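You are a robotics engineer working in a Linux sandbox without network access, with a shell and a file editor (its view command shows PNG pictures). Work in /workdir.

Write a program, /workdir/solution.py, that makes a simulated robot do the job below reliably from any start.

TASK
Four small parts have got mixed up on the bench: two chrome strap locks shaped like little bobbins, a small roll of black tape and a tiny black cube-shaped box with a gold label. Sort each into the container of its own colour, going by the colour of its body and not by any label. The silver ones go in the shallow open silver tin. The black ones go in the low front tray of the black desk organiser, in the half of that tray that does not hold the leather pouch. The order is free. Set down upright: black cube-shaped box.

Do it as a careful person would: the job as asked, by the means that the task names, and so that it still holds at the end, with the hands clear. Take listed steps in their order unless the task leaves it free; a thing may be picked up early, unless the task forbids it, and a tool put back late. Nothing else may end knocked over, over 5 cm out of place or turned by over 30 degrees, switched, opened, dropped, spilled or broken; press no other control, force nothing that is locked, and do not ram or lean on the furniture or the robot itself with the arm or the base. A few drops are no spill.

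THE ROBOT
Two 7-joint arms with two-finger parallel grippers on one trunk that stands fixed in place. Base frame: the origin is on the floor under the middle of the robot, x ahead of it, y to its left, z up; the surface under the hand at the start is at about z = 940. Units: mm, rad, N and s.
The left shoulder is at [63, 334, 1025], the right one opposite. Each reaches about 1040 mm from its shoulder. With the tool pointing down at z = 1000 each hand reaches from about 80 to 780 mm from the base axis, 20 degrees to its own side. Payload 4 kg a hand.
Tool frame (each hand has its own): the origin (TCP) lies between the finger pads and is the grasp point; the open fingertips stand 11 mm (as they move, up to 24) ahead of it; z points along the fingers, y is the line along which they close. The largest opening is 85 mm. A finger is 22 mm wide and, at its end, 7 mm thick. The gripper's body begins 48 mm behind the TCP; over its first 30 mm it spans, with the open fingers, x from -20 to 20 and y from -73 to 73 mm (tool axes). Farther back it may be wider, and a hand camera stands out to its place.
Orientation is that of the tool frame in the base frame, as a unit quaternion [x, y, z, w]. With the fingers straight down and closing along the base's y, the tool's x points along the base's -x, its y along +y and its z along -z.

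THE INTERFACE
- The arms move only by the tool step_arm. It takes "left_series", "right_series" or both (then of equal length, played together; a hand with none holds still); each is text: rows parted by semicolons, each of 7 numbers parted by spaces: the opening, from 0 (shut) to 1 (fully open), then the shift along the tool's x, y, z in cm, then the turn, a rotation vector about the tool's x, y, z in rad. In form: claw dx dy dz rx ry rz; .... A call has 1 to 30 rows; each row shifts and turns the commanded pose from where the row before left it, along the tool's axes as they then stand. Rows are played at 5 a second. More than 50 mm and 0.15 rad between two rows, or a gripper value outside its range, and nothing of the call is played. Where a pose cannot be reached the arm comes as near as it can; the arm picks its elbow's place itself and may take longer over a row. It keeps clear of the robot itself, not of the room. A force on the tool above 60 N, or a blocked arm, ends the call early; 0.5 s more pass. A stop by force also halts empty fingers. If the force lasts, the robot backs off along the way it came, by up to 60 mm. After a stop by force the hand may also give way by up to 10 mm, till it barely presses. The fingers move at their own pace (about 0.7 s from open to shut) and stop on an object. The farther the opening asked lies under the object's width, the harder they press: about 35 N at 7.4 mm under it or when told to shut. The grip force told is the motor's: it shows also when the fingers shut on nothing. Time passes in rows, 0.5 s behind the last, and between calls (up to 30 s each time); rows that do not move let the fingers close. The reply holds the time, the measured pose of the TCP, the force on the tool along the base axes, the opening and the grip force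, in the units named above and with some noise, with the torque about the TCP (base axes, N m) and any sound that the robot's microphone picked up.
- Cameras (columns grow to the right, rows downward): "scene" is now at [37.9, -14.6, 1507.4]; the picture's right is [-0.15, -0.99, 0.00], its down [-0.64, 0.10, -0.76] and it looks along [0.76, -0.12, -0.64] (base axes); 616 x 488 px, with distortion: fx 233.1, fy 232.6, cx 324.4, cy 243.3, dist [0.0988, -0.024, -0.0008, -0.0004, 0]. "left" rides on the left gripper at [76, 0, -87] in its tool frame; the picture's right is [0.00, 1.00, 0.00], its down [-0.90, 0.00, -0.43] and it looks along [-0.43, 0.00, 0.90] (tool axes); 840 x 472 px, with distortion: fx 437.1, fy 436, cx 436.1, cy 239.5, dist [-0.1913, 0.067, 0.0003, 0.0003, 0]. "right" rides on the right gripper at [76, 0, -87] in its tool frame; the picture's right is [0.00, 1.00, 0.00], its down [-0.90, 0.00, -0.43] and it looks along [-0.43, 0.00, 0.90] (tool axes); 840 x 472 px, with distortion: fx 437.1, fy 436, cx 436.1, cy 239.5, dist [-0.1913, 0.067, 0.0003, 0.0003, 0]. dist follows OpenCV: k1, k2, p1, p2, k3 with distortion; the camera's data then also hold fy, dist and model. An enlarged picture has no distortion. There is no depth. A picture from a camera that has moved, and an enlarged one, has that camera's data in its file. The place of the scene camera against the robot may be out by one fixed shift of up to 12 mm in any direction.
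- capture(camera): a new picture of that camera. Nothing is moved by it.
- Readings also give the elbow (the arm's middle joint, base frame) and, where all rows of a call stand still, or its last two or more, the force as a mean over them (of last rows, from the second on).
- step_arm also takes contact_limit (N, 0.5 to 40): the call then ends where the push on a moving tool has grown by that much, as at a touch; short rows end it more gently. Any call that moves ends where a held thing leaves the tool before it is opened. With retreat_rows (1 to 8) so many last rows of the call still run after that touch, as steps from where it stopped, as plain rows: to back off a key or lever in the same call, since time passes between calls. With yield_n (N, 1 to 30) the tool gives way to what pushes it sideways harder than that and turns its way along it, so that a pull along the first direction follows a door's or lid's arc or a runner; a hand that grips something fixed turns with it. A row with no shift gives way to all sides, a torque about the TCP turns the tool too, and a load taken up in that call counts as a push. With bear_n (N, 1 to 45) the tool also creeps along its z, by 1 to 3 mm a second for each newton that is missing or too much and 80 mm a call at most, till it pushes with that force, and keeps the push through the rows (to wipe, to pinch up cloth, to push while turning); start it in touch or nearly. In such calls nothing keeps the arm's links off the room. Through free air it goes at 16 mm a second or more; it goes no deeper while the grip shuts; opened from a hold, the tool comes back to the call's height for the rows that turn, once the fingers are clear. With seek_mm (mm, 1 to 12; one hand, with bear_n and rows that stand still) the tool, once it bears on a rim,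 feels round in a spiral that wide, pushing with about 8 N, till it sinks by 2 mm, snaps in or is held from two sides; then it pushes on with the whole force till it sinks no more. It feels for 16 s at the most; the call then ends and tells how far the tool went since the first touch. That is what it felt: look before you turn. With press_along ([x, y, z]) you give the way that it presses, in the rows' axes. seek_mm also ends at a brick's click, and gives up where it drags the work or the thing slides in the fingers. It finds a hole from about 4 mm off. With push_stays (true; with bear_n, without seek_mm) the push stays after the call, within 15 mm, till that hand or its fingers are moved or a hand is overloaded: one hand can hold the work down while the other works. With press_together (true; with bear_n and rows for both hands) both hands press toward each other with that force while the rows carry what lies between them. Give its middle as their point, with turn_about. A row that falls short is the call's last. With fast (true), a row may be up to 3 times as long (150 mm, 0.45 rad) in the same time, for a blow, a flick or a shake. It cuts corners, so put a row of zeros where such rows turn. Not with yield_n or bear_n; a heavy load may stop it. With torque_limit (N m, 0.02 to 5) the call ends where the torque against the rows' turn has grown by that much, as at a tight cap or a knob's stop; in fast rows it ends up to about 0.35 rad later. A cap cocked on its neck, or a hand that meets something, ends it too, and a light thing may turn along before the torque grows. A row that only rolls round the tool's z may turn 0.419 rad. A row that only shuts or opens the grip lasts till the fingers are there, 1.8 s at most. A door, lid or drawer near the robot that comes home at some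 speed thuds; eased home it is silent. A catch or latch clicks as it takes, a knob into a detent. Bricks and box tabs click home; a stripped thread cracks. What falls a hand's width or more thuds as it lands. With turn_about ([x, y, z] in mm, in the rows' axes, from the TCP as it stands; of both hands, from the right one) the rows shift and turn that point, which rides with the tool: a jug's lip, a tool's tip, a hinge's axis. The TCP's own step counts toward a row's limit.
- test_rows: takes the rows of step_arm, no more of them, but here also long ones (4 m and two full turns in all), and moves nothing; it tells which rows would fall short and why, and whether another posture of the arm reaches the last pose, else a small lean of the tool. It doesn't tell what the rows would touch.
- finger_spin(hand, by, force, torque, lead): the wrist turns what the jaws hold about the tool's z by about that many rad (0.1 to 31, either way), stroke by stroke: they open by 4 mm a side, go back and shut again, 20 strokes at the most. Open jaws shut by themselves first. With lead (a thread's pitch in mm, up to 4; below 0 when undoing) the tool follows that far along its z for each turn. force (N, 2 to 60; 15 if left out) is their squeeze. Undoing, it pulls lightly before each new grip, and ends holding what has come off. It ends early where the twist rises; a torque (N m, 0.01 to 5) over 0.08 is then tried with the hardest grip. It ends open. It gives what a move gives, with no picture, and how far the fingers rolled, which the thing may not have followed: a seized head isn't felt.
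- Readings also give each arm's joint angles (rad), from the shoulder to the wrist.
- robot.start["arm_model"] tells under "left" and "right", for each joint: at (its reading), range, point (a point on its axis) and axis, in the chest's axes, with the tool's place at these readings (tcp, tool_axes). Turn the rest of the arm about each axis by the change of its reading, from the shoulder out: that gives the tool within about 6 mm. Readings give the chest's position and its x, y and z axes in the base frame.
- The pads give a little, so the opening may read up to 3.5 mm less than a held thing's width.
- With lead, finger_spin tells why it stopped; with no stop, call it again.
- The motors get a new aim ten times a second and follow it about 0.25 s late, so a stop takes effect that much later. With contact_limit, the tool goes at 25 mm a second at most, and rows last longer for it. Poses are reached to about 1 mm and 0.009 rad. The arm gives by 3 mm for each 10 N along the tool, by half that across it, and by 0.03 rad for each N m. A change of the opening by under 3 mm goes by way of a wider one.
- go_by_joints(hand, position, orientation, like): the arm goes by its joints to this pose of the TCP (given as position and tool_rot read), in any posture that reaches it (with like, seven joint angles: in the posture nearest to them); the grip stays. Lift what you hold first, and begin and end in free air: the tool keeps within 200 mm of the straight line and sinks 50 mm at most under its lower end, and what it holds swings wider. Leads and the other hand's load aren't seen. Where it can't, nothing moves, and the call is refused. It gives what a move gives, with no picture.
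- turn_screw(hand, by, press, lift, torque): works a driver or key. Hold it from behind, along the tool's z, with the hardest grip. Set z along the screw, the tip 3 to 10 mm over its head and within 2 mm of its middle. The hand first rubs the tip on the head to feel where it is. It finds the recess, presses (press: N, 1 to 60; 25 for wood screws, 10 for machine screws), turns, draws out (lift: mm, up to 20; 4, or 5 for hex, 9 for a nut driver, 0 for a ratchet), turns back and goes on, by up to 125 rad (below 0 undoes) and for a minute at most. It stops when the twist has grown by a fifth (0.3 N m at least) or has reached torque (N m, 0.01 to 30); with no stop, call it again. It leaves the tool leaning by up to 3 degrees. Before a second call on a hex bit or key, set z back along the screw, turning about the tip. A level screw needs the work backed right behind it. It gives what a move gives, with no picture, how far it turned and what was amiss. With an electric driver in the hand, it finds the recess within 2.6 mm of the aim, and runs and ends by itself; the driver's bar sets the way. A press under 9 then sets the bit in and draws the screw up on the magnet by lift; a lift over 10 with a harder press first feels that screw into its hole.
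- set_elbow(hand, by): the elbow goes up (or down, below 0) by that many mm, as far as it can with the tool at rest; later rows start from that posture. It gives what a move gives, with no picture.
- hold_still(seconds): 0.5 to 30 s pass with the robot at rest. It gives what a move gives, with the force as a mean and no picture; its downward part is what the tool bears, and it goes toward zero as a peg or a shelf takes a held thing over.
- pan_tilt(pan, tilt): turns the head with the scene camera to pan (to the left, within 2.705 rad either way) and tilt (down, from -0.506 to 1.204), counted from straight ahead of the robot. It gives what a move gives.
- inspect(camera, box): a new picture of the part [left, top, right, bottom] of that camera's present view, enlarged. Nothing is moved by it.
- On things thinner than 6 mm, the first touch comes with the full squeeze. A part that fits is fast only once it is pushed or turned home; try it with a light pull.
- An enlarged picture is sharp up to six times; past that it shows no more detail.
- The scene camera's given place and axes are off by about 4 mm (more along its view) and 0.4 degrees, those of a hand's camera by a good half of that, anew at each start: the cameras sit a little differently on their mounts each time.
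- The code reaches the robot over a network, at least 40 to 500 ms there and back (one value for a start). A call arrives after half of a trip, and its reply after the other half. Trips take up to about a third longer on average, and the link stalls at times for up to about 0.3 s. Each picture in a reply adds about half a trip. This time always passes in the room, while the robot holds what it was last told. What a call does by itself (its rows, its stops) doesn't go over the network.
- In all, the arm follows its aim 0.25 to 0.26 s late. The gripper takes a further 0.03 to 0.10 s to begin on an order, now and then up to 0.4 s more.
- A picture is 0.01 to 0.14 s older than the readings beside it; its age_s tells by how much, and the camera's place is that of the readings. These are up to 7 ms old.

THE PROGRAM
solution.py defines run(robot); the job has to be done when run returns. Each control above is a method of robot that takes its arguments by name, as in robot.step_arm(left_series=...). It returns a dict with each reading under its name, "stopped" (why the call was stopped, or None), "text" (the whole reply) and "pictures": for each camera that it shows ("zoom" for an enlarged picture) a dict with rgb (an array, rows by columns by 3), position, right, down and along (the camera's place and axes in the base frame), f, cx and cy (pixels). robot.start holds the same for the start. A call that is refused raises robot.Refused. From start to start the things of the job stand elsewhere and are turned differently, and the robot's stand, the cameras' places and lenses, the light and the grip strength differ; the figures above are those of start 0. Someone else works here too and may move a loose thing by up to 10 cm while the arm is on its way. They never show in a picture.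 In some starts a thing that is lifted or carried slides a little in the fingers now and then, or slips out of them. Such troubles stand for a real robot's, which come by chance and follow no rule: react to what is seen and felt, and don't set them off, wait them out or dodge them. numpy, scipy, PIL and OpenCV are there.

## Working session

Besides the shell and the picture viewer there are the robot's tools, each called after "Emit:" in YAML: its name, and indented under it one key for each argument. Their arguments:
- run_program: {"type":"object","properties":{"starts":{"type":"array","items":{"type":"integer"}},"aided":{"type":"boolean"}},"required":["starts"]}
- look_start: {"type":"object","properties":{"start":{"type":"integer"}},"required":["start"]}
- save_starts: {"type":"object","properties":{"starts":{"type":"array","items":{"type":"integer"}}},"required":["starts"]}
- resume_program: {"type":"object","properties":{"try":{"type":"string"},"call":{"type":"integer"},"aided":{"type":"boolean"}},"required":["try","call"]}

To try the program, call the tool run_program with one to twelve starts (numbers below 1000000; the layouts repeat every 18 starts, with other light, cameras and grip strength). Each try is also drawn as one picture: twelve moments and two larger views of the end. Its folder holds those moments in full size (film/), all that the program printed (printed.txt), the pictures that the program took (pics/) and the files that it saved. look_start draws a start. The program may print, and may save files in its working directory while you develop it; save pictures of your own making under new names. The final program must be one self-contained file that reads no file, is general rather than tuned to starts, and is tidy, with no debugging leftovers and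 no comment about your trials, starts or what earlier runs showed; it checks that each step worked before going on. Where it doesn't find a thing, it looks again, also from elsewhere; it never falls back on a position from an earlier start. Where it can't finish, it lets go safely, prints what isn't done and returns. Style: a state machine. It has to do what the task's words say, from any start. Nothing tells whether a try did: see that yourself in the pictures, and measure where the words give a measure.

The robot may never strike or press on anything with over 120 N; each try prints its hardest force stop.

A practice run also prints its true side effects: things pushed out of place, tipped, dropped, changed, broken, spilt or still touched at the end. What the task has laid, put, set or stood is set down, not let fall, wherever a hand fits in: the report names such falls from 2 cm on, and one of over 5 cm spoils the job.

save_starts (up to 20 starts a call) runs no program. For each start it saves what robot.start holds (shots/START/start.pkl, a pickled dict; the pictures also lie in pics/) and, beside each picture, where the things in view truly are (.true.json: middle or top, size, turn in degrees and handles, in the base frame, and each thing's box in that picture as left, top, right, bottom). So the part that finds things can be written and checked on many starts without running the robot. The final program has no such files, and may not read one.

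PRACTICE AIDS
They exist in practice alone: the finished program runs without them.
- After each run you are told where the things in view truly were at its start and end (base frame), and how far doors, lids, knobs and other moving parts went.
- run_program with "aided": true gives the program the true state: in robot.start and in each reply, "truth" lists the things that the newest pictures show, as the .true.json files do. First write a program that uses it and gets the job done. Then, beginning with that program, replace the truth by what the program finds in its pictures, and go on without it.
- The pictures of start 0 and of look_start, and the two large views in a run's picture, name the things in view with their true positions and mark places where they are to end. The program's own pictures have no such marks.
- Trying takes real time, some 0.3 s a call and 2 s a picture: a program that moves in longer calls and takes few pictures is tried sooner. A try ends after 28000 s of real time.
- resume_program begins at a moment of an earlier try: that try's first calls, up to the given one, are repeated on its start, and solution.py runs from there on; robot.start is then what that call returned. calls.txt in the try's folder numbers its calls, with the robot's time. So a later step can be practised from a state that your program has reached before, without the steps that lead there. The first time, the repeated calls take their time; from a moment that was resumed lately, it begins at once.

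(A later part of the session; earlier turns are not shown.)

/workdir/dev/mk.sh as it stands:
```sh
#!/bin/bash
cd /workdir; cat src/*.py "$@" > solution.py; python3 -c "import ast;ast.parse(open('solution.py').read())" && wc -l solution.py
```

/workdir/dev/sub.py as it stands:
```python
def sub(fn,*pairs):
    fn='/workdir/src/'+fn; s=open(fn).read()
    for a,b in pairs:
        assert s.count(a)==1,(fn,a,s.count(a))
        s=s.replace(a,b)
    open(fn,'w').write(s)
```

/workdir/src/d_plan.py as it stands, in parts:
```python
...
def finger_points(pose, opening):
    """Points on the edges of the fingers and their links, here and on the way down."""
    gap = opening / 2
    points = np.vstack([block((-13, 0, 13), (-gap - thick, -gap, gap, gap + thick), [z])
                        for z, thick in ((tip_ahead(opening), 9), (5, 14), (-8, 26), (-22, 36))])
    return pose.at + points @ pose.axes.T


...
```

```bash
cd /workdir/dev; python3 - <<'E'
from sub import sub
sub('d_plan.py',('"""Points on the edges of the fingers and their links, here and on the way down."""','"""Points on the edges of the fingers and of their links."""'))
E
cd /workdir; cat src/a_head.py; cat src/b_see.py
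```

```text
"""Sort the strap locks into the tin, and the tape and the box into the organiser's front tray.

Things are found by fitting their outlines to the hand cameras' pictures. A state machine
(class Job) takes one part at a time through approach, grasp, carry, set down and verify.
Lengths are in mm and angles in rad, in the robot's base frame.
"""
from collections import namedtuple
from enum import Enum, auto
from functools import partial
from itertools import islice, product

import cv2
import numpy as np
from scipy.spatial.transform import Rotation

BENCH = 940.0
UP = np.array([0.0, 0.0, 1.0])
rad = np.radians


# ---------------------------------------------------------------- geometry

def wrap(angle, period=2 * np.pi):
    return (angle + period / 2) % period - period / 2


def ramp(value, zero, one):
    """0 at `zero`, 1 at `one`, linear in between."""
    return np.clip((value - zero) / (one - zero), 0, 1)


def apart(a, b):
    """Distance between two points as seen from above."""
    return float(np.hypot(a[0] - b[0], a[1] - b[1]))


def turned(yaw):
    c, s = np.cos(yaw), np.sin(yaw)
    return np.array([[c, -s, 0], [s, c, 0], [0, 0, 1]])


def block(xs, ys, zs):
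    """All points with these coordinates."""
    return np.stack(np.meshgrid(xs, ys, zs, indexing='ij'), -1).reshape(-1, 3).astype(float)


def grid(half, step):
    """A level square of offsets round the origin."""
    line = np.arange(-half, half + step / 2, step)
    return block(line, line, [0])


def rings(radius, *heights):
    angles = np.arange(24) * np.pi / 12
    return np.vstack([np.c_[radius * np.cos(angles), radius * np.sin(angles), np.full(24, z)]
                      for z in heights])


def spaced(corners, count):
    """Evenly spaced points along a closed polygon."""
    corners = np.vstack([corners, corners[:1]])
    run = np.r_[0, np.cumsum(np.linalg.norm(np.diff(corners, axis=0), axis=1))]
    stops = np.arange(count) * run[-1] / count
    return np.column_stack([np.interp(stops, run, column) for column in corners.T])


def oblong(half_x, half_y, radius, height, count):
    """A level loop in the form of a rectangle with round corners."""
    corner = rings(radius, height)
    return spaced(corner + np.sign(corner.round(6)) * [half_x - radius, half_y - radius, 0], count)


def toppled(pieces, angle):
    """A model after falling over toward its x axis."""
    middle = UP * np.vstack(pieces)[:, 2].max() / 2
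    pieces = [Rotation.from_rotvec([0, angle, 0]).apply(piece - middle) for piece in pieces]
    return [piece - UP * np.vstack(pieces)[:, 2].min() for piece in pieces]


def tip_ahead(opening):
    """How far the fingertips stand ahead of the TCP; the fingers swing on parallel links."""
    return np.sqrt(57.15 ** 2 - (opening / 2 - 5.4) ** 2) - 32.4


class Pose(namedtuple('Pose', 'at yaw lean')):
    """A hand pose with the fingers closing along a level line.

    With yaw and lean 0 they point down and close along y; lean swings them toward the yaw.
    """

    @property
    def axes(self):
        c, s = np.cos(self.lean), np.sin(self.lean)
        return turned(self.yaw) @ np.array([[-c, 0, s], [0, 1, 0], [-s, 0, -c]])

    def moved(self, shift):
        return self._replace(at=self.at + shift)

    def raised(self, distance):
        return self.moved(UP * distance)

    def up_to(self, other):
        return self.raised(max(0, other.at[2] - self.at[2]))

    def backed(self, distance):
        return self.moved(-self.axes[:, 2] * distance)


def through(poses, step):
    """The way from the first pose through the others, in small steps."""
    path = []
    for start, end in zip(poses, poses[1:]):
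        count = np.ceil(max(1, np.linalg.norm(end.at - start.at) / step,
                            np.hypot(end.yaw - start.yaw, end.lean - start.lean) / 0.13))
        path += [Pose(*(a + (b - a) * k for a, b in zip(start, end))) for k in np.arange(1, count + 1) / count]
    return path


def pose_at(x, y, z, yaw_degrees, lean_degrees):
    return Pose(np.array([x, y, z], float), rad(yaw_degrees), rad(lean_degrees))


# ---------------------------------------------------------------- seeing

class View:
    """A hand camera's picture, freed of distortion, and the layers that the scores read.

    clear:  1 where the picture shows the room, 0 outside it and on the hand or its load
    tone:   log brightness, 0 on the bare bench
    warmth: log of red over blue, 0 on the bare bench
    tint:   strength of any colour
    busy:   strength of fine detail
    """

    def __init__(self, picture, hand, opening, loaded):
        axes = np.array([picture['right'], picture['down'], picture['along']], float)
        self.eye, self.along, self.f = np.array(picture['position'], float), axes[2], picture['f']
        lens = np.array([[self.f, 0, picture['cx']], [0, picture['fy'], picture['cy']], [0, 0, 1]])
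        rgb = np.asarray(picture['rgb'], np.float32)
        height, width = rgb.shape[:2]
        wider = lens + [[0, 0, width // 10], [0, 0, height // 10], [0, 0, 0]]
        maps = cv2.initUndistortRectifyMap(lens, np.array(picture['dist'], float), None, wider,
                                           (width + width // 5, height + height // 5), cv2.CV_32FC1)
        self.matrix = wider @ np.c_[axes, -axes @ self.eye]
        self.clear = cv2.remap(np.ones((height, width), np.float32), *maps, cv2.INTER_NEAREST)
        self._hide_hand(hand, opening, loaded)

        rgb = self._blur(cv2.remap(rgb, *maps, cv2.INTER_LINEAR, borderMode=cv2.BORDER_REPLICATE), 0.8)
        logs = np.log(rgb / self._bench_colour(rgb) + 0.04).astype(np.float32)
        self.tone = logs.mean(2)
        self.warmth = logs[..., 0] - logs[..., 2]
        self.tint = np.ptp(self._blur(logs, 1.5), axis=2)
        self.busy = self._blur(abs(self.tone - self._blur(self.tone, 2)), 1.2)
        self._edges = {}

    @staticmethod
    def _blur(layer, sigma):
        return cv2.GaussianBlur(layer, (0, 0), sigma)

    def _hide_hand(self, hand, opening, loaded):
        gap = opening / 2
        pad = block((-12, 12), (gap - 1, gap + 13), (-14, tip_ahead(opening) + 1))
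        links = np.vstack([block((-12, 12), (gap, gap + 20), [-2]),
                           block((-17, 17), (gap - 1, gap + 35), [-22]),
                           block((-20, 20), (gap / 2, 64), [-48])])
        solids = [solid * [1, side, 1] for solid in (pad, links) for side in (1, -1)]
        if loaded:
            solids.append(block((-gap - 4, gap + 4), (-gap - 4, gap + 4), (0, 52)))
        for solid in solids:
            hull = cv2.convexHull(self.project(hand.at + solid @ hand.axes.T))
            cv2.fillConvexPoly(self.clear, hull.astype(np.int32), 0)

    def _bench_colour(self, rgb):
        """The bench is the light, colourless part of the picture."""
        pixels = rgb[self.clear > 0][::17]
        colour = np.ptp(pixels, axis=1) / (pixels.mean(1) + 1)
        grey = pixels[colour <= max(0.27, np.percentile(colour, 20))]
        return np.median(grey[grey.mean(1) >= 0.55 * np.percentile(grey.mean(1), 95)], axis=0) + 1

    def project(self, points):
        seen = points @ self.matrix[:, :3].T + self.matrix[:, 3]
        return (seen[..., :2] / np.maximum(seen[..., 2:], 1)).astype(np.float32)

    @staticmethod
    def read(layer, pixels):
        """A layer's values at a table of pixel places."""
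        return cv2.remap(layer, pixels.astype(np.float32), None, cv2.INTER_LINEAR)

    def slant(self, points):
        """Tangent of the angle between the line of sight and the vertical."""
        offset = points - self.eye
        return np.hypot(offset[..., 0], offset[..., 1]) / -offset[..., 2]

    def loop(self, points):
        """Pixel places and outward normals of a level loop."""
        return self._with_normals(self.project(points), (1, -1))

    def outline(self, points, count):
        """Pixel places and outward normals along the silhouette of a convex solid."""
        return self._with_normals(spaced(cv2.convexHull(self.project(points))[:, 0], count), (-1, 1))

    @staticmethod
    def _with_normals(pixels, handed):
        normals = (np.roll(pixels, 1, 0) - np.roll(pixels, -1, 0))[:, ::-1] * handed
        return pixels, normals / (np.hypot(*normals.T)[:, None] + 1e-6)

    def aligned(self, pixels, normals, blur, faint):
        """1 where a clear edge has these normals, 0 where there is none, -1 where one crosses."""
        blur = max(round(blur), 0.7)
        if blur not in self._edges:
            gx, gy = (cv2.Sobel(self.tone, -1, *order, scale=1 / 8) for order in ((1, 0), (0, 1)))
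            self._edges[blur] = self._blur(np.dstack([gx * gx - gy * gy, 2 * gx * gy, gx * gx + gy * gy]), blur)
        straight, diagonal, strength = np.moveaxis(self.read(self._edges[blur], pixels), -1, 0)
        x, y = normals.T
        return (straight * (x * x - y * y) + diagonal * 2 * x * y) / (strength + faint ** 2)

    def bare(self, pixels):
        """1 where the picture shows bare bench."""
        return (ramp(self.read(self.tone, pixels), -1.1, -0.7) * ramp(self.read(self.tint, pixels), 0.3, 0.15)
                * ramp(self.read(self.busy, pixels), 0.05, 0.02))


# A score tells, from 0 to 1, how well a model fits a view. It takes the model's pieces in the
# base frame, and tries them at many shifts (in pixels) at once. `px` is the size of a
# millimetre in pixels; `slack` is how many millimetres an edge may be off.

def saturate(value, half):
    value = np.maximum(value, 0)
    return value / (value + half)


def mean_seen(values, seen, least):
    """Mean over the points in view; it falls off when less than the share `least` is in view."""
    return (values * seen).sum(1) / np.maximum(seen.sum(1), least * seen.shape[1])


def all_round(values, seen, least, sectors=8):
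    """Like mean_seen, but low unless all stretches of the outline agree."""
    values, seen = (a.reshape(len(a), sectors, -1).mean(2) for a in (values * seen, seen))
    missing = np.sqrt(mean_seen((1 - values / (seen + 1e-3)) ** 2, seen, 0.01))
    return np.maximum(1 - missing, 0) * ramp(seen.mean(1), least - 0.25, least)


def surroundings(view, pieces, shifts, px):
    """The share of bare bench just outside a model's silhouette."""
    pixels, normals = view.outline(np.vstack(pieces), 24)
    near, far = (pixels + normals * (gap * px + 3) + shifts for gap in (2, 6))
    even = ramp(abs(view.read(view.tone, near) - view.read(view.tone, far)), 0.45, 0.2)
    grey = ramp(view.read(view.tint, near), 0.3, 0.15)
    return mean_seen(view.bare(far) * even * grey, view.read(view.clear, near) * view.read(view.clear, far), 0.4)


def edge_score(view, pieces, shifts, px, slack):
    """Edges along level loops, whatever lies behind them."""
    pixels, normals = map(np.vstack, zip(*map(view.loop, pieces)))
    pixels = pixels + shifts
    return all_round(view.aligned(pixels, normals, slack * px / 3, 0.02), view.read(view.clear, pixels), 0.8)


def face_score(view, pieces, shifts, px, slack):
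    """A rim round a plain black face, even where it lies on something as dark."""
    rim, face = pieces
    pixels = view.project(face) + shifts
    plain = (ramp(view.read(view.tone, pixels), -0.6, -1) * ramp(view.read(view.tint, pixels), 0.6, 0.35)
             * ramp(view.read(view.busy, pixels), 0.08, 0.04))
    return edge_score(view, [rim], shifts, px, slack) * mean_seen(plain, view.read(view.clear, pixels), 0.8)


def dark_score(view, pieces, shifts, px, slack, count=48):
    """A black silhouette before something lighter."""
    pixels, normals = view.outline(pieces[0], count)
    inner, outer = (pixels + normals * gap * px + shifts for gap in (-slack, slack))
    tone = view.read(view.tone, inner)
    black = ramp(tone, -0.45, -0.95) * ramp(view.read(view.tint, inner), 0.6, 0.35)
    contrast = saturate(view.read(view.tone, outer) - tone, 0.3)
    return mean_seen(black * contrast, view.read(view.clear, inner) * view.read(view.clear, outer), 0.75)


def box_score(view, pieces, shifts, px, slack):
    """A black box that shows gold where the lid faces the camera, and none on its base."""
    _, lid, base = pieces
    axis, sight = lid.mean(0) - base.mean(0), view.eye - lid.mean(0)
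    facing = axis @ sight / np.linalg.norm(axis) / np.linalg.norm(sight)
    pixels = view.project(lid if facing > 0 else base) + shifts
    gold = ramp(view.read(view.warmth, pixels), 0.08, 0.16) * ramp(view.read(view.tone, pixels), -1.5, -1.1)
    wrong = mean_seen(abs(gold - (facing > 0)), view.read(view.clear, pixels), 0.5)
    return dark_score(view, pieces, shifts, px, slack) * (1 - 0.5 * wrong * ramp(abs(facing), 0.1, 0.3))


def label_score(view, pieces, shifts, px, slack):
    """The gold label on the box's black lid."""
    pixels, normals = view.loop(pieces[0])
    inner, outer = (pixels + normals * gap * px + shifts for gap in (-slack, slack))
    contrast = saturate(view.read(view.tone, inner) - view.read(view.tone, outer), 0.3)
    return all_round(contrast * ramp(view.read(view.warmth, inner), 0, 0.12), view.read(view.clear, inner), 0.9)


def chrome_score(view, pieces, shifts, px, slack, joined=False):
    """Glinting edges all round each of two pieces; if they are joined, round their common silhouette."""
    outlines = [view.outline(piece, 24 if joined else 16) for piece in pieces]
    score = 1
    for (pixels, normals), (other, outward) in zip(outlines, outlines[::-1]):
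        shown = ((pixels[:, None] - other) * outward).sum(2).max(1) > 0 if joined else 1
        pixels = pixels + shifts
        edges = view.aligned(pixels, normals, slack * px / 3, 0.02)
        glints = saturate(view.read(view.busy, pixels - normals * px) - 0.008, 0.015)
        seen = view.read(view.clear, pixels) * shown
        score = score * all_round(0.7 * edges + 0.3 * glints, seen, 0.9 * np.mean(shown), 4)
    return np.sqrt(score)


def lock_score(view, pieces, shifts, px, slack, joined=False):
    """A chrome thing that is neither black nor coloured, alone on the bench; a mere silhouette is fainter."""
    inset, gain = (3, 1.1) if joined else (1, 1)
    inner = np.vstack([p - n * px * inset for p, n in (view.outline(piece, 16) for piece in pieces)]) + shifts
    tone, tint = np.sort(view.read(view.tone, inner)), np.sort(view.read(view.tint, inner))
    darkest, middle = tone[:, 3], tone[:, 16]
    silver = ramp(middle - darkest, 1.1, 0.7) * ramp(middle, -1.2, -0.8) * ramp(tint[:, -5], 0.7, 0.45)
    alone = ramp(surroundings(view, pieces, shifts, px), 0.2, 0.8)
    return gain * chrome_score(view, pieces, shifts, px, slack, joined) * silver * alone


def tin_score(view, pieces, shifts, px, slack):
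    """A sharp grey rim round a smooth floor; the far wall is darker than the bench behind it."""
    pixels, normals = view.loop(pieces[0])
    far_side = ((pixels - view.project(pieces[1])) * normals).sum(1) > 0
    floor = (pixels + pixels.mean(0)) / 2 + shifts
    inner, outer = (pixels + normals * gap * px + shifts for gap in (-slack, slack))
    tone = view.read(view.tone, inner)
    step = view.read(view.tone, outer) - tone
    rim = (np.maximum(view.aligned(pixels + shifts, normals, slack * px / 3, 0.04), 0)
           * np.where(far_side, 0.6 + 0.4 * step / (abs(step) + 0.1), 0.8)
           * ramp(tone, -2.1, -1.7) * ramp(view.read(view.tint, inner), 0.6, 0.4))
    rim = all_round(rim, view.read(view.clear, inner) * view.read(view.clear, outer), 0.55)
    tone = view.read(view.tone, floor)
    smooth = mean_seen(ramp(abs(tone - np.roll(tone, 1, 1)), 0.2, 0.08), view.read(view.clear, floor), 0.1)
    return rim * ramp(smooth, 0.3, 0.7) * (0.7 + 0.3 * surroundings(view, pieces, shifts, px))


class Grip(namedtuple('Grip', 'widths opening play tip ahead leans every slide')):
    """How a part is taken.

    widths:      the least, the usual and the most that the fingers read on it
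    opening:     of the fingers before the grasp
    play:        how much they open to let go
    tip, ahead:  the fingertips' height above its foot, and their place ahead of its middle
    leans:       the leans of the hand that suit it, in degrees
    every:       the angle between two yaws at which the fingers fit it
    slide:       how much higher than planned the hand may stop when it rests, as it may slide in the fingers
    """


class Shape(namedtuple('Shape', 'kind pieces score least step span turns grip lying', defaults=(None, False))):
    """A thing in one stance: its model, the score and the least of it that counts, the search
    step, and the span of yaws that is tried in so many turns."""

    @property
    def height(self):
        return max(piece[:, 2].max() for piece in self.pieces)

    @property
    def radius(self):
        return max(np.hypot(*piece.T[:2]).max() for piece in self.pieces)


LOCKS, TAPE, BOX, TIN, TRAY = 'strap lock', 'roll of tape', 'box', 'tin', 'organiser'

LOCK_GRIP = Grip((9, 12, 26), 40, 9, 8, 0, (0, 8, 16, 24, 32, 40), rad(15), 13)
TAPE_GRIP = Grip((45, 49, 53), 76, 9, 1.5, 5, (14, 17, 20), rad(15), 22)
BOX_GRIP = Grip((28, 32, 36), 58, 9, 7, 5, (14, 18, 22, 26, 30), rad(90), 14)

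BOX_MODEL = [block((-15.6, 15.6), (-15.6, 15.6), (0, 43.5))] + [
    block((-6, 0, 6), (-6, 0, 6), [z]) for z in (43.5, 0)]
# A lying lock's origin is near its flange, where the fingers touch it.
LYING_LOCK_MODEL = [piece + [4, 0, 0] for piece in toppled(
    [rings(9, 0, 5.5), np.vstack([rings(5.7, 5.5, 21.5), rings(4.3, 23)])], rad(99))]

STANDING_LOCK = Shape(LOCKS, [rings(9, 0.5, 5.5), rings(5.4, 22.5, 23.3)], lock_score, 0.41, 2, 0, 1, LOCK_GRIP)
LYING_LOCK = Shape(LOCKS, LYING_LOCK_MODEL, partial(lock_score, joined=True), 0.47, 2, 2 * np.pi, 16,
                   LOCK_GRIP._replace(widths=(9, 18, 27), opening=46, play=6, tip=2, every=rad(90)), True)
FLAT_TAPE = Shape(TAPE, [rings(25, 0, 18)], dark_score, 0.6, 4, 0, 1, TAPE_GRIP)
TAPE_FACE = Shape(TAPE, [rings(25, 18), rings(18, 18)], face_score, 0.55, 3, 0, 1, TAPE_GRIP)
TAPE_RIMS = Shape(TAPE, [rings(25, 18), rings(11, 18)], edge_score, 0.52, 3, 0, 1, TAPE_GRIP)
STANDING_BOX = Shape(BOX, BOX_MODEL, box_score, 0.55, 4, np.pi / 2, 4, BOX_GRIP)
BOX_LABEL = Shape(BOX, [oblong(13, 9, 1, 44, 24)], label_score, 0.58, 3, np.pi, 8, BOX_GRIP)
HALF_HIDDEN_LABEL = BOX_LABEL._replace(pieces=[oblong(10, 9, 1, 44, 24)])
LYING_BOX = Shape(BOX, toppled(BOX_MODEL, rad(90)), box_score, 0.55, 4, 2 * np.pi, 16,
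                  BOX_GRIP._replace(ahead=0, leans=(0, 10, 20), every=np.pi), True)
OPEN_TIN = Shape(TIN, [oblong(41.5, 29, 10, z, 48) for z in (19, 0)], tin_score, 0.5, 4, np.pi, 14)
FRONT_TRAY = Shape(TRAY, [block((0, 64), (-156, 156), (0, 49))], partial(dark_score, count=120), 0.41, 4,
                   rad(24), 6)

ON_BENCH = {LOCKS: [STANDING_LOCK, LYING_LOCK], TAPE: [FLAT_TAPE, TAPE_FACE],
            BOX: [STANDING_BOX, BOX_LABEL, LYING_BOX]}
IN_CONTAINER = {LOCKS: [STANDING_LOCK._replace(score=chrome_score, least=0.46),
                        LYING_LOCK._replace(score=partial(chrome_score, joined=True), least=0.59)],
                TAPE: [TAPE_RIMS, TAPE_FACE], BOX: [BOX_LABEL, HALF_HIDDEN_LABEL]}


class Find(namedtuple('Find', 'score shape at yaw')):
    """A shape at a place; `at` is its foot."""

    def place(self, local):
        return self.at + np.asarray(local, float) @ turned(self.yaw).T

    def local(self, point):
        return (point - self.at) @ turned(self.yaw)

    @property
    def good(self):
        return self.score >= self.shape.least


def best_fit(view, shape, at, yaws, offsets, slack):
    middle = at + UP * np.vstack(shape.pieces)[:, 2].mean()
    shifts = (view.project(middle + offsets) - view.project(middle))[:, None]
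    px = view.f / max((middle - view.eye) @ view.along, 50)
    scores = np.array([shape.score(view, [at + piece @ turned(yaw).T for piece in shape.pieces], shifts, px, slack)
                       for yaw in yaws])
    turn, offset = np.unravel_index(scores.argmax(), scores.shape)
    return Find(float(scores[turn, offset]), shape, at + offsets[offset], yaws[turn])


def refine(view, find):
    """The best fit within a few millimetres and degrees of an earlier find."""
    shape = find.shape
    fan = np.linspace(-0.65, 0.65, 5) * shape.span / shape.turns if shape.span else np.zeros(1)
    for scale, slack in ((1, 2.5), (0.5, 1.8), (0.2, 1.6)):
        step = shape.step * scale / 2
        find = best_fit(view, shape, find.at, find.yaw + fan * scale, grid(3 * step, step), slack)
    return find


def distinct(finds, gap=18):
    """The finds, best first, without those that repeat a better one."""
    kept = []
    for find in sorted(finds, key=lambda find: -find.score):
        if all(apart(find.at, other.at) > gap for other in kept):
            kept.append(find)
    return kept


def rough_fit(view, shape, at, half):
    yaws = (np.arange(shape.turns) - shape.turns // 2) * shape.span / shape.turns
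    return best_fit(view, shape, at, yaws, grid(half, shape.step), 3)


def fit_near(view, shape, at, half=16):
    """The best fit of a shape, in any yaw, close to a given place."""
    return refine(view, rough_fit(view, shape, at, half))


def follow(view, find):
    """An earlier find in a new view. One view does not tell which way a lying thing points, so that is kept."""
    if find.shape.lying:
        return refine(view, best_fit(view, find.shape, find.at, [find.yaw], grid(12, find.shape.step), 3))
    return fit_near(view, find.shape, find.at)


def search(view, shape, centre, half):
    """The best fits of a shape in a wide square round `centre`."""
    cells = centre + grid(half - 20, 40)
    detail = cv2.dilate(view.busy * view.clear, np.ones((31, 31), np.uint8))
    detail = view.read(detail, view.project(cells[:, None] + grid(14, 14) + UP * 15)).max(1)
    rough = [rough_fit(view, shape, cell, 20) for cell in cells[(detail > 0.025) & (view.slant(cells) < 1.9)]]
    return distinct(refine(view, find) for find in sorted(rough, key=lambda find: -find.score)[:6])


def confirmed(views, find, count):
    """A find scored by its few best views, so that a likeness from one side does not count."""
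    body = find.place(np.vstack(find.shape.pieces))
    fits = [refine(view, find) for view in views
            if view.read(view.clear, view.project(body)[None]).mean() > 0.9 and view.slant(find.at) < 1.5]
    fits = sorted(fits, key=lambda fit: -fit.score)[:count]
    if not fits:
        return find._replace(score=0.8 * find.score)
    return fits[0]._replace(score=np.mean([max(fit.score, 0.55 * fits[0].score) for fit in fits]))


class BenchMap:
    """Where the bench has been seen bare, in square cells."""

    CELL = 4
    XS, YS = np.arange(100, 960, CELL), np.arange(-640, 340, CELL)

    def __init__(self):
        self.points = block(self.XS, self.YS, [BENCH]).reshape(len(self.XS), len(self.YS), 3)
        self.bare = np.zeros(self.points.shape[:2], bool)

    def add(self, view):
        """Take in a view, but not its small pale patches, which may be a display or a label on something."""
        pixels = view.project(self.points)
        pale = view.bare(pixels) * view.read(view.clear, pixels) > 0.6
        _, patches = cv2.connectedComponents(pale.astype(np.uint8), connectivity=4)
        areas = np.bincount(patches.ravel())[patches] * self.CELL ** 2
        self.bare |= pale & (areas > 7000) & (view.slant(self.points) < 1.3)

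    @property
    def front(self):
        """The x of the bench's front edge."""
        return np.percentile(self.XS[self.bare.argmax(0)[self.bare.any(0)]], 25)

    def cells(self, points):
        cells = ((points[..., :2] - self.points[0, 0, :2]) / self.CELL).round()
        return np.clip(cells, 0, np.array(self.bare.shape) - 1).astype(np.int32)


class Room:
    """The space among the other things, once the part `taken` is gone.

    What has not been seen bare, and is none of the known `things`, is taken to be the higher the wider it is:
    at least a flat mound (`tops`), and likely a block with steep sides (`blocks`).
    """

    def __init__(self, bench, things, taken):
        gone = np.linalg.norm(bench.points[..., :2] - taken.at[:2], axis=2) < taken.shape.radius + 12
        bare = (bench.bare | gone | (bench.points[..., 0] < bench.front + 10)).astype(np.uint8)
        depths = cv2.distanceTransform(1 - bare, cv2.DIST_L2, 5) * bench.CELL
        self.tops = BENCH + np.minimum(1.3 * depths - 15, 120)
        for thing in things:
            outline = cv2.convexHull(bench.cells(thing.place(np.vstack(thing.shape.pieces)))[:, ::-1].copy())
            cv2.fillConvexPoly(bare, outline, 0)
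            cv2.fillConvexPoly(self.tops, outline, BENCH + thing.shape.height + 3)
        widths = cv2.dilate(depths, np.ones((11, 11), np.uint8)) * (depths > 0)
        self.blocks = np.maximum(self.tops, BENCH + np.minimum(1.5 * widths, 38))
        self.gaps = cv2.distanceTransform(bare, cv2.DIST_L2, 5) * bench.CELL
        self.cells = bench.cells

    def gap(self, points):
        """How far points are from the nearest thing, as seen from above."""
        return self.gaps[tuple(self.cells(points).T)]

    def danger(self, points):
        """From 0 to 1, how likely it is that one of the points meets something."""
        return ramp(self.blocks[tuple(self.cells(points).T)] - points[:, 2], 0, 8).max()

    def admits(self, points):
        return (points[:, 2] > self.tops[tuple(self.cells(points).T)]).all()
```

```bash
cd /workdir; cat src/c_arm.py; dev/mk.sh; awk 'length>120' solution.py | head; python3 -m pyflakes solution.py 2>&1 | head; md5sum solution.py
```

```text
# ---------------------------------------------------------------- moving

class Setback(Exception):
    """A step did not go as planned."""


class Arm:
    """One arm, moved through lists of poses."""

    FULL_OPENING = 85.0
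    TRAVEL_HEIGHT = BENCH + 185

    def __init__(self, robot, side, ready, parked):
        self.robot, self.side, self.ready, self.parked = robot, side, ready, parked
        self.sign = 1 if side == 'left' else -1
        model = robot.start['arm_model'][side]
        shoulder, elbow, wrist = np.array(model['point'])[[1, 3, 5]]
        self.shoulder = shoulder + robot.start['chest position']
        self.upper, self.fore, self.hand = np.linalg.norm(
            [elbow - shoulder, wrist - elbow, model['tcp'] - wrist], axis=1)
        self.opening = self.FULL_OPENING
        self.trail = []
        self._read(robot.start, 0.0)
        self._aim_here()

    def _read(self, reply, yaw_near):
        self.axes = Rotation.from_quat(reply[f'{self.side}_tool_rot']).as_matrix()
        yaw = yaw_near + wrap(np.arctan2(-self.axes[0, 1], self.axes[1, 1]) - yaw_near)
        lean = np.arctan2(-self.axes[2, 0], -self.axes[2, 2])
        self.pose = Pose(np.array(reply[f'{self.side}_position'], float), yaw, lean)
        self.width = reply[f'{self.side}_gripper_width']
        self.holds = self.width > 5 and reply[f'{self.side}_gripper_force'] > 5

    def _aim_here(self):
        """Rows count from the commanded pose, which is kept here as a place and axes."""
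        self.aim = self.pose.at, self.axes

    def _joints(self, pose):
        """The joint angles that reach a pose with the elbow up, and the wrist's place from the shoulder."""
        _, closing, fingers = pose.axes.T
        wrist = pose.at - self.hand * fingers - self.shoulder
        span, azimuth = np.linalg.norm(wrist), np.arctan2(wrist[1], wrist[0])
        rise = np.arccos(np.clip((self.upper ** 2 + span ** 2 - self.fore ** 2) / (2 * self.upper * span), -1, 1))
        pitch = np.arccos(wrist[2] / span) - rise
        upper = turned(azimuth) @ [np.sin(pitch), 0, np.cos(pitch)]
        fore = wrist - self.upper * upper
        fore /= np.linalg.norm(fore)
        hinge = np.cross(fore, fingers)
        twist = np.arctan2(np.cross(closing, hinge) @ fingers, closing @ hinge)
        twist = self.sign * (pose.yaw - azimuth + wrap(twist - pose.yaw + azimuth))
        elbow, bend = np.arccos(np.clip([upper @ fore, fore @ fingers], -1, 1))
        return np.array([-self.sign * azimuth, pitch, 0, elbow, 0, bend, np.pi - twist]), wrist

    def reaches(self, *poses, swivel=False):
        """Whether the poses are within easy reach; with `swivel` the elbow may help the wrist to roll."""
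        for pose in poses:
            joints, wrist = self._joints(pose)
            clear_of_body = np.hypot(*wrist[:2]) > 110 and np.hypot(*(wrist + self.shoulder)[:2]) > 150
            if not (clear_of_body and 275 < np.linalg.norm(wrist) < 727 and joints[5] < 2
                    and rad(-150) < joints[6] < rad(188 if swivel else 170)):
                return False
        return True

    def drawn_back(self, pose, height=TRAVEL_HEIGHT):
        """The pose drawn back along the fingers, then straight up, toward a height, as far as the arm reaches."""
        for further in (Pose.backed, Pose.raised):
            while pose.at[2] < height and self.reaches(further(pose, 10), swivel=True):
                pose = further(pose, 10)
        return pose

    def vantages(self, point):
        """Poses from which the camera sees a point of the bench, each from another side."""
        azimuth = np.arctan2(*(point - self.shoulder)[1::-1])
        fans = [[Pose(point, azimuth + self.sign * rad(turn), rad(lean)).backed(170 / np.cos(rad(lean)))
                 for lean in (0, 10, 20, 30)] for turn in (15, 55, 95)]
        return [reached[0] for fan in fans for reached in [list(filter(self.reaches, fan))] if reached]

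    def move(self, *poses, step=45, touch=None):
        """Go through the poses. With `touch` (N), stop at a touch and tell whether there was one."""
        path = through([self.pose._replace(at=self.aim[0]), *poses], step)
        limit = {'contact_limit': touch} if touch else {}
        for first in range(0, len(path), 30):
            part = path[first:first + 30]
            reply = self.robot.step_arm(**self._series(part), **limit)
            here = np.array(reply[f'{self.side}_position'])
            misses = np.linalg.norm([pose.at for pose in part] - here, axis=1)
            arrived = not reply['stopped'] and misses[-1] < 10
            last = len(part) - 1 if arrived else misses.argmin()
            self._read(reply, part[last].yaw)
            self.trail += [] if touch else part[:last + 1]
            if not arrived or abs(self.pose.yaw - part[-1].yaw) > 0.1:
                self._aim_here()
                if touch and 'as was asked' in (reply['stopped'] or ''):
                    return True
                raise Setback(reply['stopped'] or f'the {self.side} arm fell short')
            self._aim_between(part[-1])
        return False

    def settle(self, pose):
        """Take up the last millimetres by which a slow move has missed its pose."""
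        if np.linalg.norm(self.pose.at - pose.at) > 1.5:
            self.aim = self.pose.at, self.aim[1]
            self.move(pose)

    def _aim_between(self, goal):
        """Trust the commanded pose more than the noisy reading, without drifting off it."""
        error = Rotation.from_matrix(goal.axes.T @ self.axes).as_rotvec()
        self.aim = goal.at + 0.2 * (self.pose.at - goal.at), goal.axes @ Rotation.from_rotvec(0.2 * error).as_matrix()

    def _series(self, poses):
        (at, axes), rows = self.aim, []
        for pose in poses:
            turn = Rotation.from_matrix(axes.T @ pose.axes).as_rotvec()
            rows.append([self.opening / self.FULL_OPENING, *(axes.T @ (pose.at - at) / 10), *turn])
            at, axes = pose.at, pose.axes
        return {f'{self.side}_series': '; '.join(' '.join(f'{value:.5f}' for value in row) for row in rows)}

    def travel(self, pose, opening=FULL_OPENING):
        """Take the empty hand up, over and down to a pose."""
        if self.is_parked and self.parked is not self.ready:
            self.swing(self.ready)
        up, over = self.drawn_back(self.pose), self.drawn_back(pose)
        self.opening = opening
        if self.reaches(*through([up, over], 45), swivel=True):
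            self.move(up, over, pose)
        else:
            self.move(up)
            self.swing(over)
            self.move(pose)

    def rise(self):
        """Draw the hand back from the bench; if that falls short, lift it straight up."""
        try:
            self.move(self.drawn_back(self.pose), step=30)
        except Setback:
            self.move(self.pose.raised(max(0, BENCH + 140 - self.pose.at[2])), step=30)

    def swing(self, pose):
        """Go to a pose high over the bench by the joints, which also sets the posture right."""
        like = np.clip(self._joints(pose)[0], -3.04, 3.04)
        try:
            reply = self.robot.go_by_joints(hand=self.side, position=pose.at.tolist(), like=like.tolist(),
                                            orientation=Rotation.from_matrix(pose.axes).as_quat().tolist())
        except self.robot.Refused:
            self.move(pose)
            return
        self._read(reply, pose.yaw)
        self._aim_here()
        if reply['stopped']:
            raise Setback(reply['stopped'])

    @property
    def is_parked(self):
        return np.linalg.norm(self.pose.at - self.parked.at) < 20

    def park(self):
        if not self.is_parked:
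            self.travel(self.ready)
        if not self.is_parked:
            self.swing(self.parked)

    def grip(self, opening):
        """Set the fingers, wait for them and read the hand."""
        self.opening = float(np.clip(opening, 0, self.FULL_OPENING))
        row = f'{self.opening / self.FULL_OPENING:.4f} 0 0 0 0 0 0'
        self._read(self.robot.step_arm(**{f'{self.side}_series': row}), self.pose.yaw)

    def look(self):
        picture = self.robot.capture(camera=self.side)['pictures'][self.side]
        return View(picture, self.pose, self.width, self.holds)


1344 solution.py
python3.13: No module named pyflakes
265f1e7a2b2257af9086191f4a5ea435  solution.py
```

Emit:
run_program:
  starts: [213,216,217,218,219,220,221,222,223,224,225,226]

```text
start 213: the program ran to its end; ended at 167 s after 91 calls; force stops 0; side effects: none; picture: runs/043_start213/film.png
truly, at the start (base frame, mm): chrome strap lock middle [439.0, -156.0, 952.0], turned 11.0 degrees; pick tin middle [818.0, -269.0, 950.0], turned 103.0 degrees; chrome strap lock middle [471.0, -299.0, 952.0], turned -176.0 degrees; roll of black tape middle [355.0, -359.0, 949.0], turned 20.0 degrees; organiser front tray top [816.0, 210.0, 944.0], turned 0.0 degrees; black shim box middle [520.0, -270.0, 959.0], turned 0.0 degrees; second string fine tuner middle [470.0, 82.0, 1010.0], turned to -0.0 degrees (shut -900.0, open 900.0); first string fine tuner middle [481.0, 81.0, 1011.0], turned to -0.0 degrees (shut -900.0, open 900.0); third string fine tuner middle [460.0, 84.0, 1010.0], turned to -0.0 degrees (shut -900.0, open 900.0); fourth string fine tuner middle [449.0, 85.0, 1010.0], turned to -0.0 degrees (shut -900.0, open 900.0); fifth string fine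 tuner middle [439.0, 86.0, 1010.0], turned to -0.0 degrees (shut -900.0, open 900.0); sixth string fine tuner middle [428.0, 87.0, 1010.0], turned to -0.0 degrees (shut -900.0, open 900.0); seventh string fine tuner middle [418.0, 88.0, 1011.0], turned to -0.0 degrees (shut -900.0, open 900.0); floating bridge middle [451.0, 107.0, 1002.0], turned to 0.0 degrees (shut 0.0, open 11.0); tremolo arm middle [556.0, 122.0, 1040.0], turned to 0.1 degrees (shut 0.0, open -100.0); guitar volume knob middle [535.0, 114.0, 1009.0], turned to 0.0 degrees (shut 0.0, open 300.0)
truly, at the end (base frame, mm): chrome strap lock middle [814.0, -246.0, 956.0], turned 13.0 degrees; pick tin middle [819.0, -266.0, 950.0], turned 102.0 degrees; chrome strap lock middle [823.0, -283.0, 956.0], turned 167.0 degrees; roll of black tape middle [818.0, 248.0, 957.0], turned 48.0 degrees; organiser front tray top [816.0, 210.0, 944.0], turned 0.0 degrees; black shim box middle [818.0, 190.0, 967.0], turned 0.0 degrees; third string middle [486.0, 443.0, 1055.0], slid to -0.0 (shut 0.0, open 3.0); high b string middle [494.0, 442.0, 1055.0], slid to -0.0 (shut 0.0, open 3.0); fourth string middle [477.0, 443.0, 1055.0], slid to -0.0 (shut 0.0, open 3.0); high e string middle [503.0, 441.0, 1055.0], slid to -0.0 (shut 0.0, open 3.0); fifth string middle [468.0, 444.0, 1055.0], slid to -0.0 (shut 0.0, open 3.0); low e string middle [460.0, 444.0, 1055.0], slid to -0.0 (shut 0.0, open 3.0); low b string middle [451.0, 445.0, 1055.0], slid to -0.0 (shut 0.0, open 3.0); electric guitar middle [477.0, 496.0, 1024.0], turned -4.0 degrees; rubber work mat middle [494.0, 341.0, 941.0], turned 0.0 degrees; tremolo arm middle [556.0, 122.0, 1040.0], turned to 0.1 degrees (shut 0.0, open -100.0)
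truly, parts that move: second string fine tuner turns from -900 (shut) to 900 (open) degrees: -0 at the start, -0 to -0 on the way, -0 at the end; first string fine tuner turns from -900 (shut) to 900 (open) degrees: -0 at the start, -0 to -0 on the way, -0 at the end; third string fine tuner turns from -900 (shut) to 900 (open) degrees: -0 at the start, -0 to -0 on the way, -0 at the end; fourth string fine tuner turns from -900 (shut) to 900 (open) degrees: -0 at the start, -0 to -0 on the way, -0 at the end; fifth string fine tuner turns from -900 (shut) to 900 (open) degrees: -0 at the start, -0 to -0 on the way, -0 at the end; sixth string fine tuner turns from -900 (shut) to 900 (open) degrees: -0 at the start, -0 to -0 on the way, -0 at the end; seventh string fine tuner turns from -900 (shut) to 900 (open) degrees: -0 at the start, -0 to -0 on the way, -0 at the end; floating bridge turns from 0 (shut) to 11 (open) degrees: 0 at the start, 0 to 0 on the way, 0 at the end
The strap lock is not where it was seen.
All four parts are in their containers.

start 216: the program ran to its end; ended at 145 s after 80 calls; force stops 0; side effects: none; picture: runs/043_start216/film.png
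truly, at the start (base frame, mm): chrome strap lock middle [302.0, -126.0, 952.0], turned -149.0 degrees; pick tin middle [558.0, -22.0, 950.0], turned -1.0 degrees; chrome strap lock middle [427.0, -81.0, 952.0], turned 67.0 degrees; roll of black tape middle [317.0, -263.0, 949.0], turned 43.0 degrees; organiser front tray top [766.0, 260.0, 944.0], turned 0.0 degrees; black shim box middle [470.0, -220.0, 959.0], turned 0.0 degrees; seventh string fine tuner middle [368.0, 138.0, 1011.0], turned to -0.0 degrees (shut -900.0, open 900.0); sixth string fine tuner middle [378.0, 137.0, 1010.0], turned to -0.0 degrees (shut -900.0, open 900.0); fifth string fine tuner middle [389.0, 136.0, 1010.0], turned to -0.0 degrees (shut -900.0, open 900.0); fourth string fine tuner middle [399.0, 135.0, 1010.0], turned to -0.0 degrees (shut -900.0, open 900.0); third string fine tuner middle [410.0, 134.0, 1010.0], turned to -0.0 degrees (shut -900.0, open 900.0); second string fine tuner middle [420.0, 132.0, 1010.0], turned to -0.0 degrees (shut -900.0, open 900.0); first string fine tuner middle [431.0, 131.0, 1011.0], turned to -0.0 degrees (shut -900.0, open 900.0); floating bridge middle [401.0, 157.0, 1002.0], turned to 0.0 degrees (shut 0.0, open 11.0); strap button middle [393.0, 58.0, 966.0], turned to -0.0 degrees (shut 0.0, open 360.0); strap button screw middle [393.0, 56.0, 965.0], turned to 0.0 degrees (shut 0.0, open 720.0)
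truly, at the end (base frame, mm): chrome strap lock middle [575.0, -20.0, 956.0], turned -148.0 degrees; pick tin middle [558.0, -22.0, 950.0], turned -1.0 degrees; chrome strap lock middle [541.0, -20.0, 956.0], turned 67.0 degrees; roll of black tape middle [766.0, 297.0, 957.0], turned 43.0 degrees; organiser front tray top [766.0, 260.0, 944.0], turned 0.0 degrees; black shim box middle [769.0, 239.0, 967.0], turned -1.0 degrees; high e string middle [453.0, 491.0, 1055.0], slid to -0.0 (shut 0.0, open 3.0); high b string middle [444.0, 492.0, 1055.0], slid to -0.0 (shut 0.0, open 3.0); electric guitar middle [427.0, 546.0, 1024.0], turned -4.0 degrees; third string middle [436.0, 493.0, 1055.0], slid to -0.0 (shut 0.0, open 3.0); fourth string middle [427.0, 493.0, 1055.0], slid to -0.0 (shut 0.0, open 3.0); tremolo arm middle [506.0, 172.0, 1040.0], turned to 0.1 degrees (shut 0.0, open -100.0); fifth string middle [418.0, 494.0, 1055.0], slid to -0.0 (shut 0.0, open 3.0); low e string middle [410.0, 494.0, 1055.0], slid to -0.0 (shut 0.0, open 3.0); low b string middle [401.0, 495.0, 1055.0], slid to -0.0 (shut 0.0, open 3.0); pickup switch middle [513.0, 192.0, 1014.0], turned to 30.0 degrees (shut -30.0, open 30.0)
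truly, parts that move: seventh string fine tuner turns from -900 (shut) to 900 (open) degrees: -0 at the start, -0 to -0 on the way, -0 at the end; sixth string fine tuner turns from -900 (shut) to 900 (open) degrees: -0 at the start, -0 to -0 on the way, -0 at the end; fifth string fine tuner turns from -900 (shut) to 900 (open) degrees: -0 at the start, -0 to -0 on the way, -0 at the end; fourth string fine tuner turns from -900 (shut) to 900 (open) degrees: -0 at the start, -0 to -0 on the way, -0 at the end; third string fine tuner turns from -900 (shut) to 900 (open) degrees: -0 at the start, -0 to -0 on the way, -0 at the end; second string fine tuner turns from -900 (shut) to 900 (open) degrees: -0 at the start, -0 to -0 on the way, -0 at the end; first string fine tuner turns from -900 (shut) to 900 (open) degrees: -0 at the start, -0 to -0 on the way, -0 at the end; floating bridge turns from 0 (shut) to 11 (open) degrees: 0 at the start, 0 to 0 on the way, 0 at the end
All four parts are in their containers.

start 217: the program ran to its end; ended at 173 s after 79 calls; force stops 0; side effects: none; picture: runs/043_start217/film.png
truly, at the start (base frame, mm): chrome strap lock middle [261.0, -125.0, 952.0], turned -92.0 degrees; pick tin middle [521.0, -92.0, 950.0], turned 169.0 degrees; chrome strap lock middle [190.0, -331.0, 952.0], turned 22.0 degrees; roll of black tape middle [332.0, -137.0, 949.0], turned 100.0 degrees; organiser front tray top [716.0, 210.0, 944.0], turned 0.0 degrees; black shim box middle [420.0, -270.0, 959.0], turned 0.0 degrees; first string fine tuner middle [381.0, 81.0, 1011.0], turned to -0.0 degrees (shut -900.0, open 900.0); second string fine tuner middle [370.0, 82.0, 1010.0], turned to -0.0 degrees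 (shut -900.0, open 900.0); third string fine tuner middle [360.0, 84.0, 1010.0], turned to -0.0 degrees (shut -900.0, open 900.0); fourth string fine tuner middle [349.0, 85.0, 1010.0], turned to -0.0 degrees (shut -900.0, open 900.0); tremolo arm middle [456.0, 122.0, 1040.0], turned to 0.1 degrees (shut 0.0, open -100.0); fifth string fine tuner middle [339.0, 86.0, 1010.0], turned to -0.0 degrees (shut -900.0, open 900.0); sixth string fine tuner middle [328.0, 87.0, 1010.0], turned to -0.0 degrees (shut -900.0, open 900.0); seventh string fine tuner middle [318.0, 88.0, 1011.0], turned to -0.0 degrees (shut -900.0, open 900.0); floating bridge middle [351.0, 107.0, 1002.0], turned to 0.0 degrees (shut 0.0, open 11.0); guitar volume knob middle [435.0, 114.0, 1009.0], turned to 0.0 degrees (shut 0.0, open 300.0)
truly, at the end (base frame, mm): chrome strap lock middle [504.0, -89.0, 956.0], turned -91.0 degrees; pick tin middle [521.0, -92.0, 950.0], turned 169.0 degrees; chrome strap lock middle [539.0, -93.0, 956.0], turned 22.0 degrees; roll of black tape middle [717.0, 252.0, 957.0], turned 100.0 degrees; organiser front tray top [716.0, 210.0, 944.0], turned 0.0 degrees; black shim box middle [720.0, 192.0, 967.0], turned 0.0 degrees; high e string middle [403.0, 441.0, 1055.0], slid to -0.0 (shut 0.0, open 3.0); high b string middle [394.0, 442.0, 1055.0], slid to -0.0 (shut 0.0, open 3.0); third string middle [386.0, 443.0, 1055.0], slid to -0.0 (shut 0.0, open 3.0); fourth string middle [377.0, 443.0, 1055.0], slid to -0.0 (shut 0.0, open 3.0); fifth string middle [368.0, 444.0, 1055.0], slid to -0.0 (shut 0.0, open 3.0); low e string middle [360.0, 444.0, 1055.0], slid to -0.0 (shut 0.0, open 3.0); low b string middle [351.0, 445.0, 1055.0], slid to -0.0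 (shut 0.0, open 3.0); electric guitar middle [377.0, 496.0, 1024.0], turned -4.0 degrees; tremolo arm middle [456.0, 122.0, 1040.0], turned to 0.1 degrees (shut 0.0, open -100.0); pickup switch middle [463.0, 142.0, 1014.0], turned to 30.0 degrees (shut -30.0, open 30.0)
truly, parts that move: first string fine tuner turns from -900 (shut) to 900 (open) degrees: -0 at the start, -0 to -0 on the way, -0 at the end; second string fine tuner turns from -900 (shut) to 900 (open) degrees: -0 at the start, -0 to -0 on the way, -0 at the end; third string fine tuner turns from -900 (shut) to 900 (open) degrees: -0 at the start, -0 to -0 on the way, -0 at the end; fourth string fine tuner turns from -900 (shut) to 900 (open) degrees: -0 at the start, -0 to -0 on the way, -0 at the end; tremolo arm turns from 0 (shut) to -100 (open) degrees: 0.1 at the start, 0.1 to 0.1 on the way, 0.1 at the end; fifth string fine tuner turns from -900 (shut) to 900 (open) degrees: -0 at the start, -0 to -0 on the way, -0 at the end; sixth string fine tuner turns from -900 (shut) to 900 (open) degrees: -0 at the start, -0 to -0 on the way, -0 at the end; seventh string fine tuner turns from -900 (shut) to 900 (open) degrees: -0 at the start, -0 to -0 on the way, -0 at the end
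All four parts are in their containers.

start 218: the program ran to its end; ended at 170 s after 79 calls; force stops 0; side effects: none; picture: runs/043_start218/film.png
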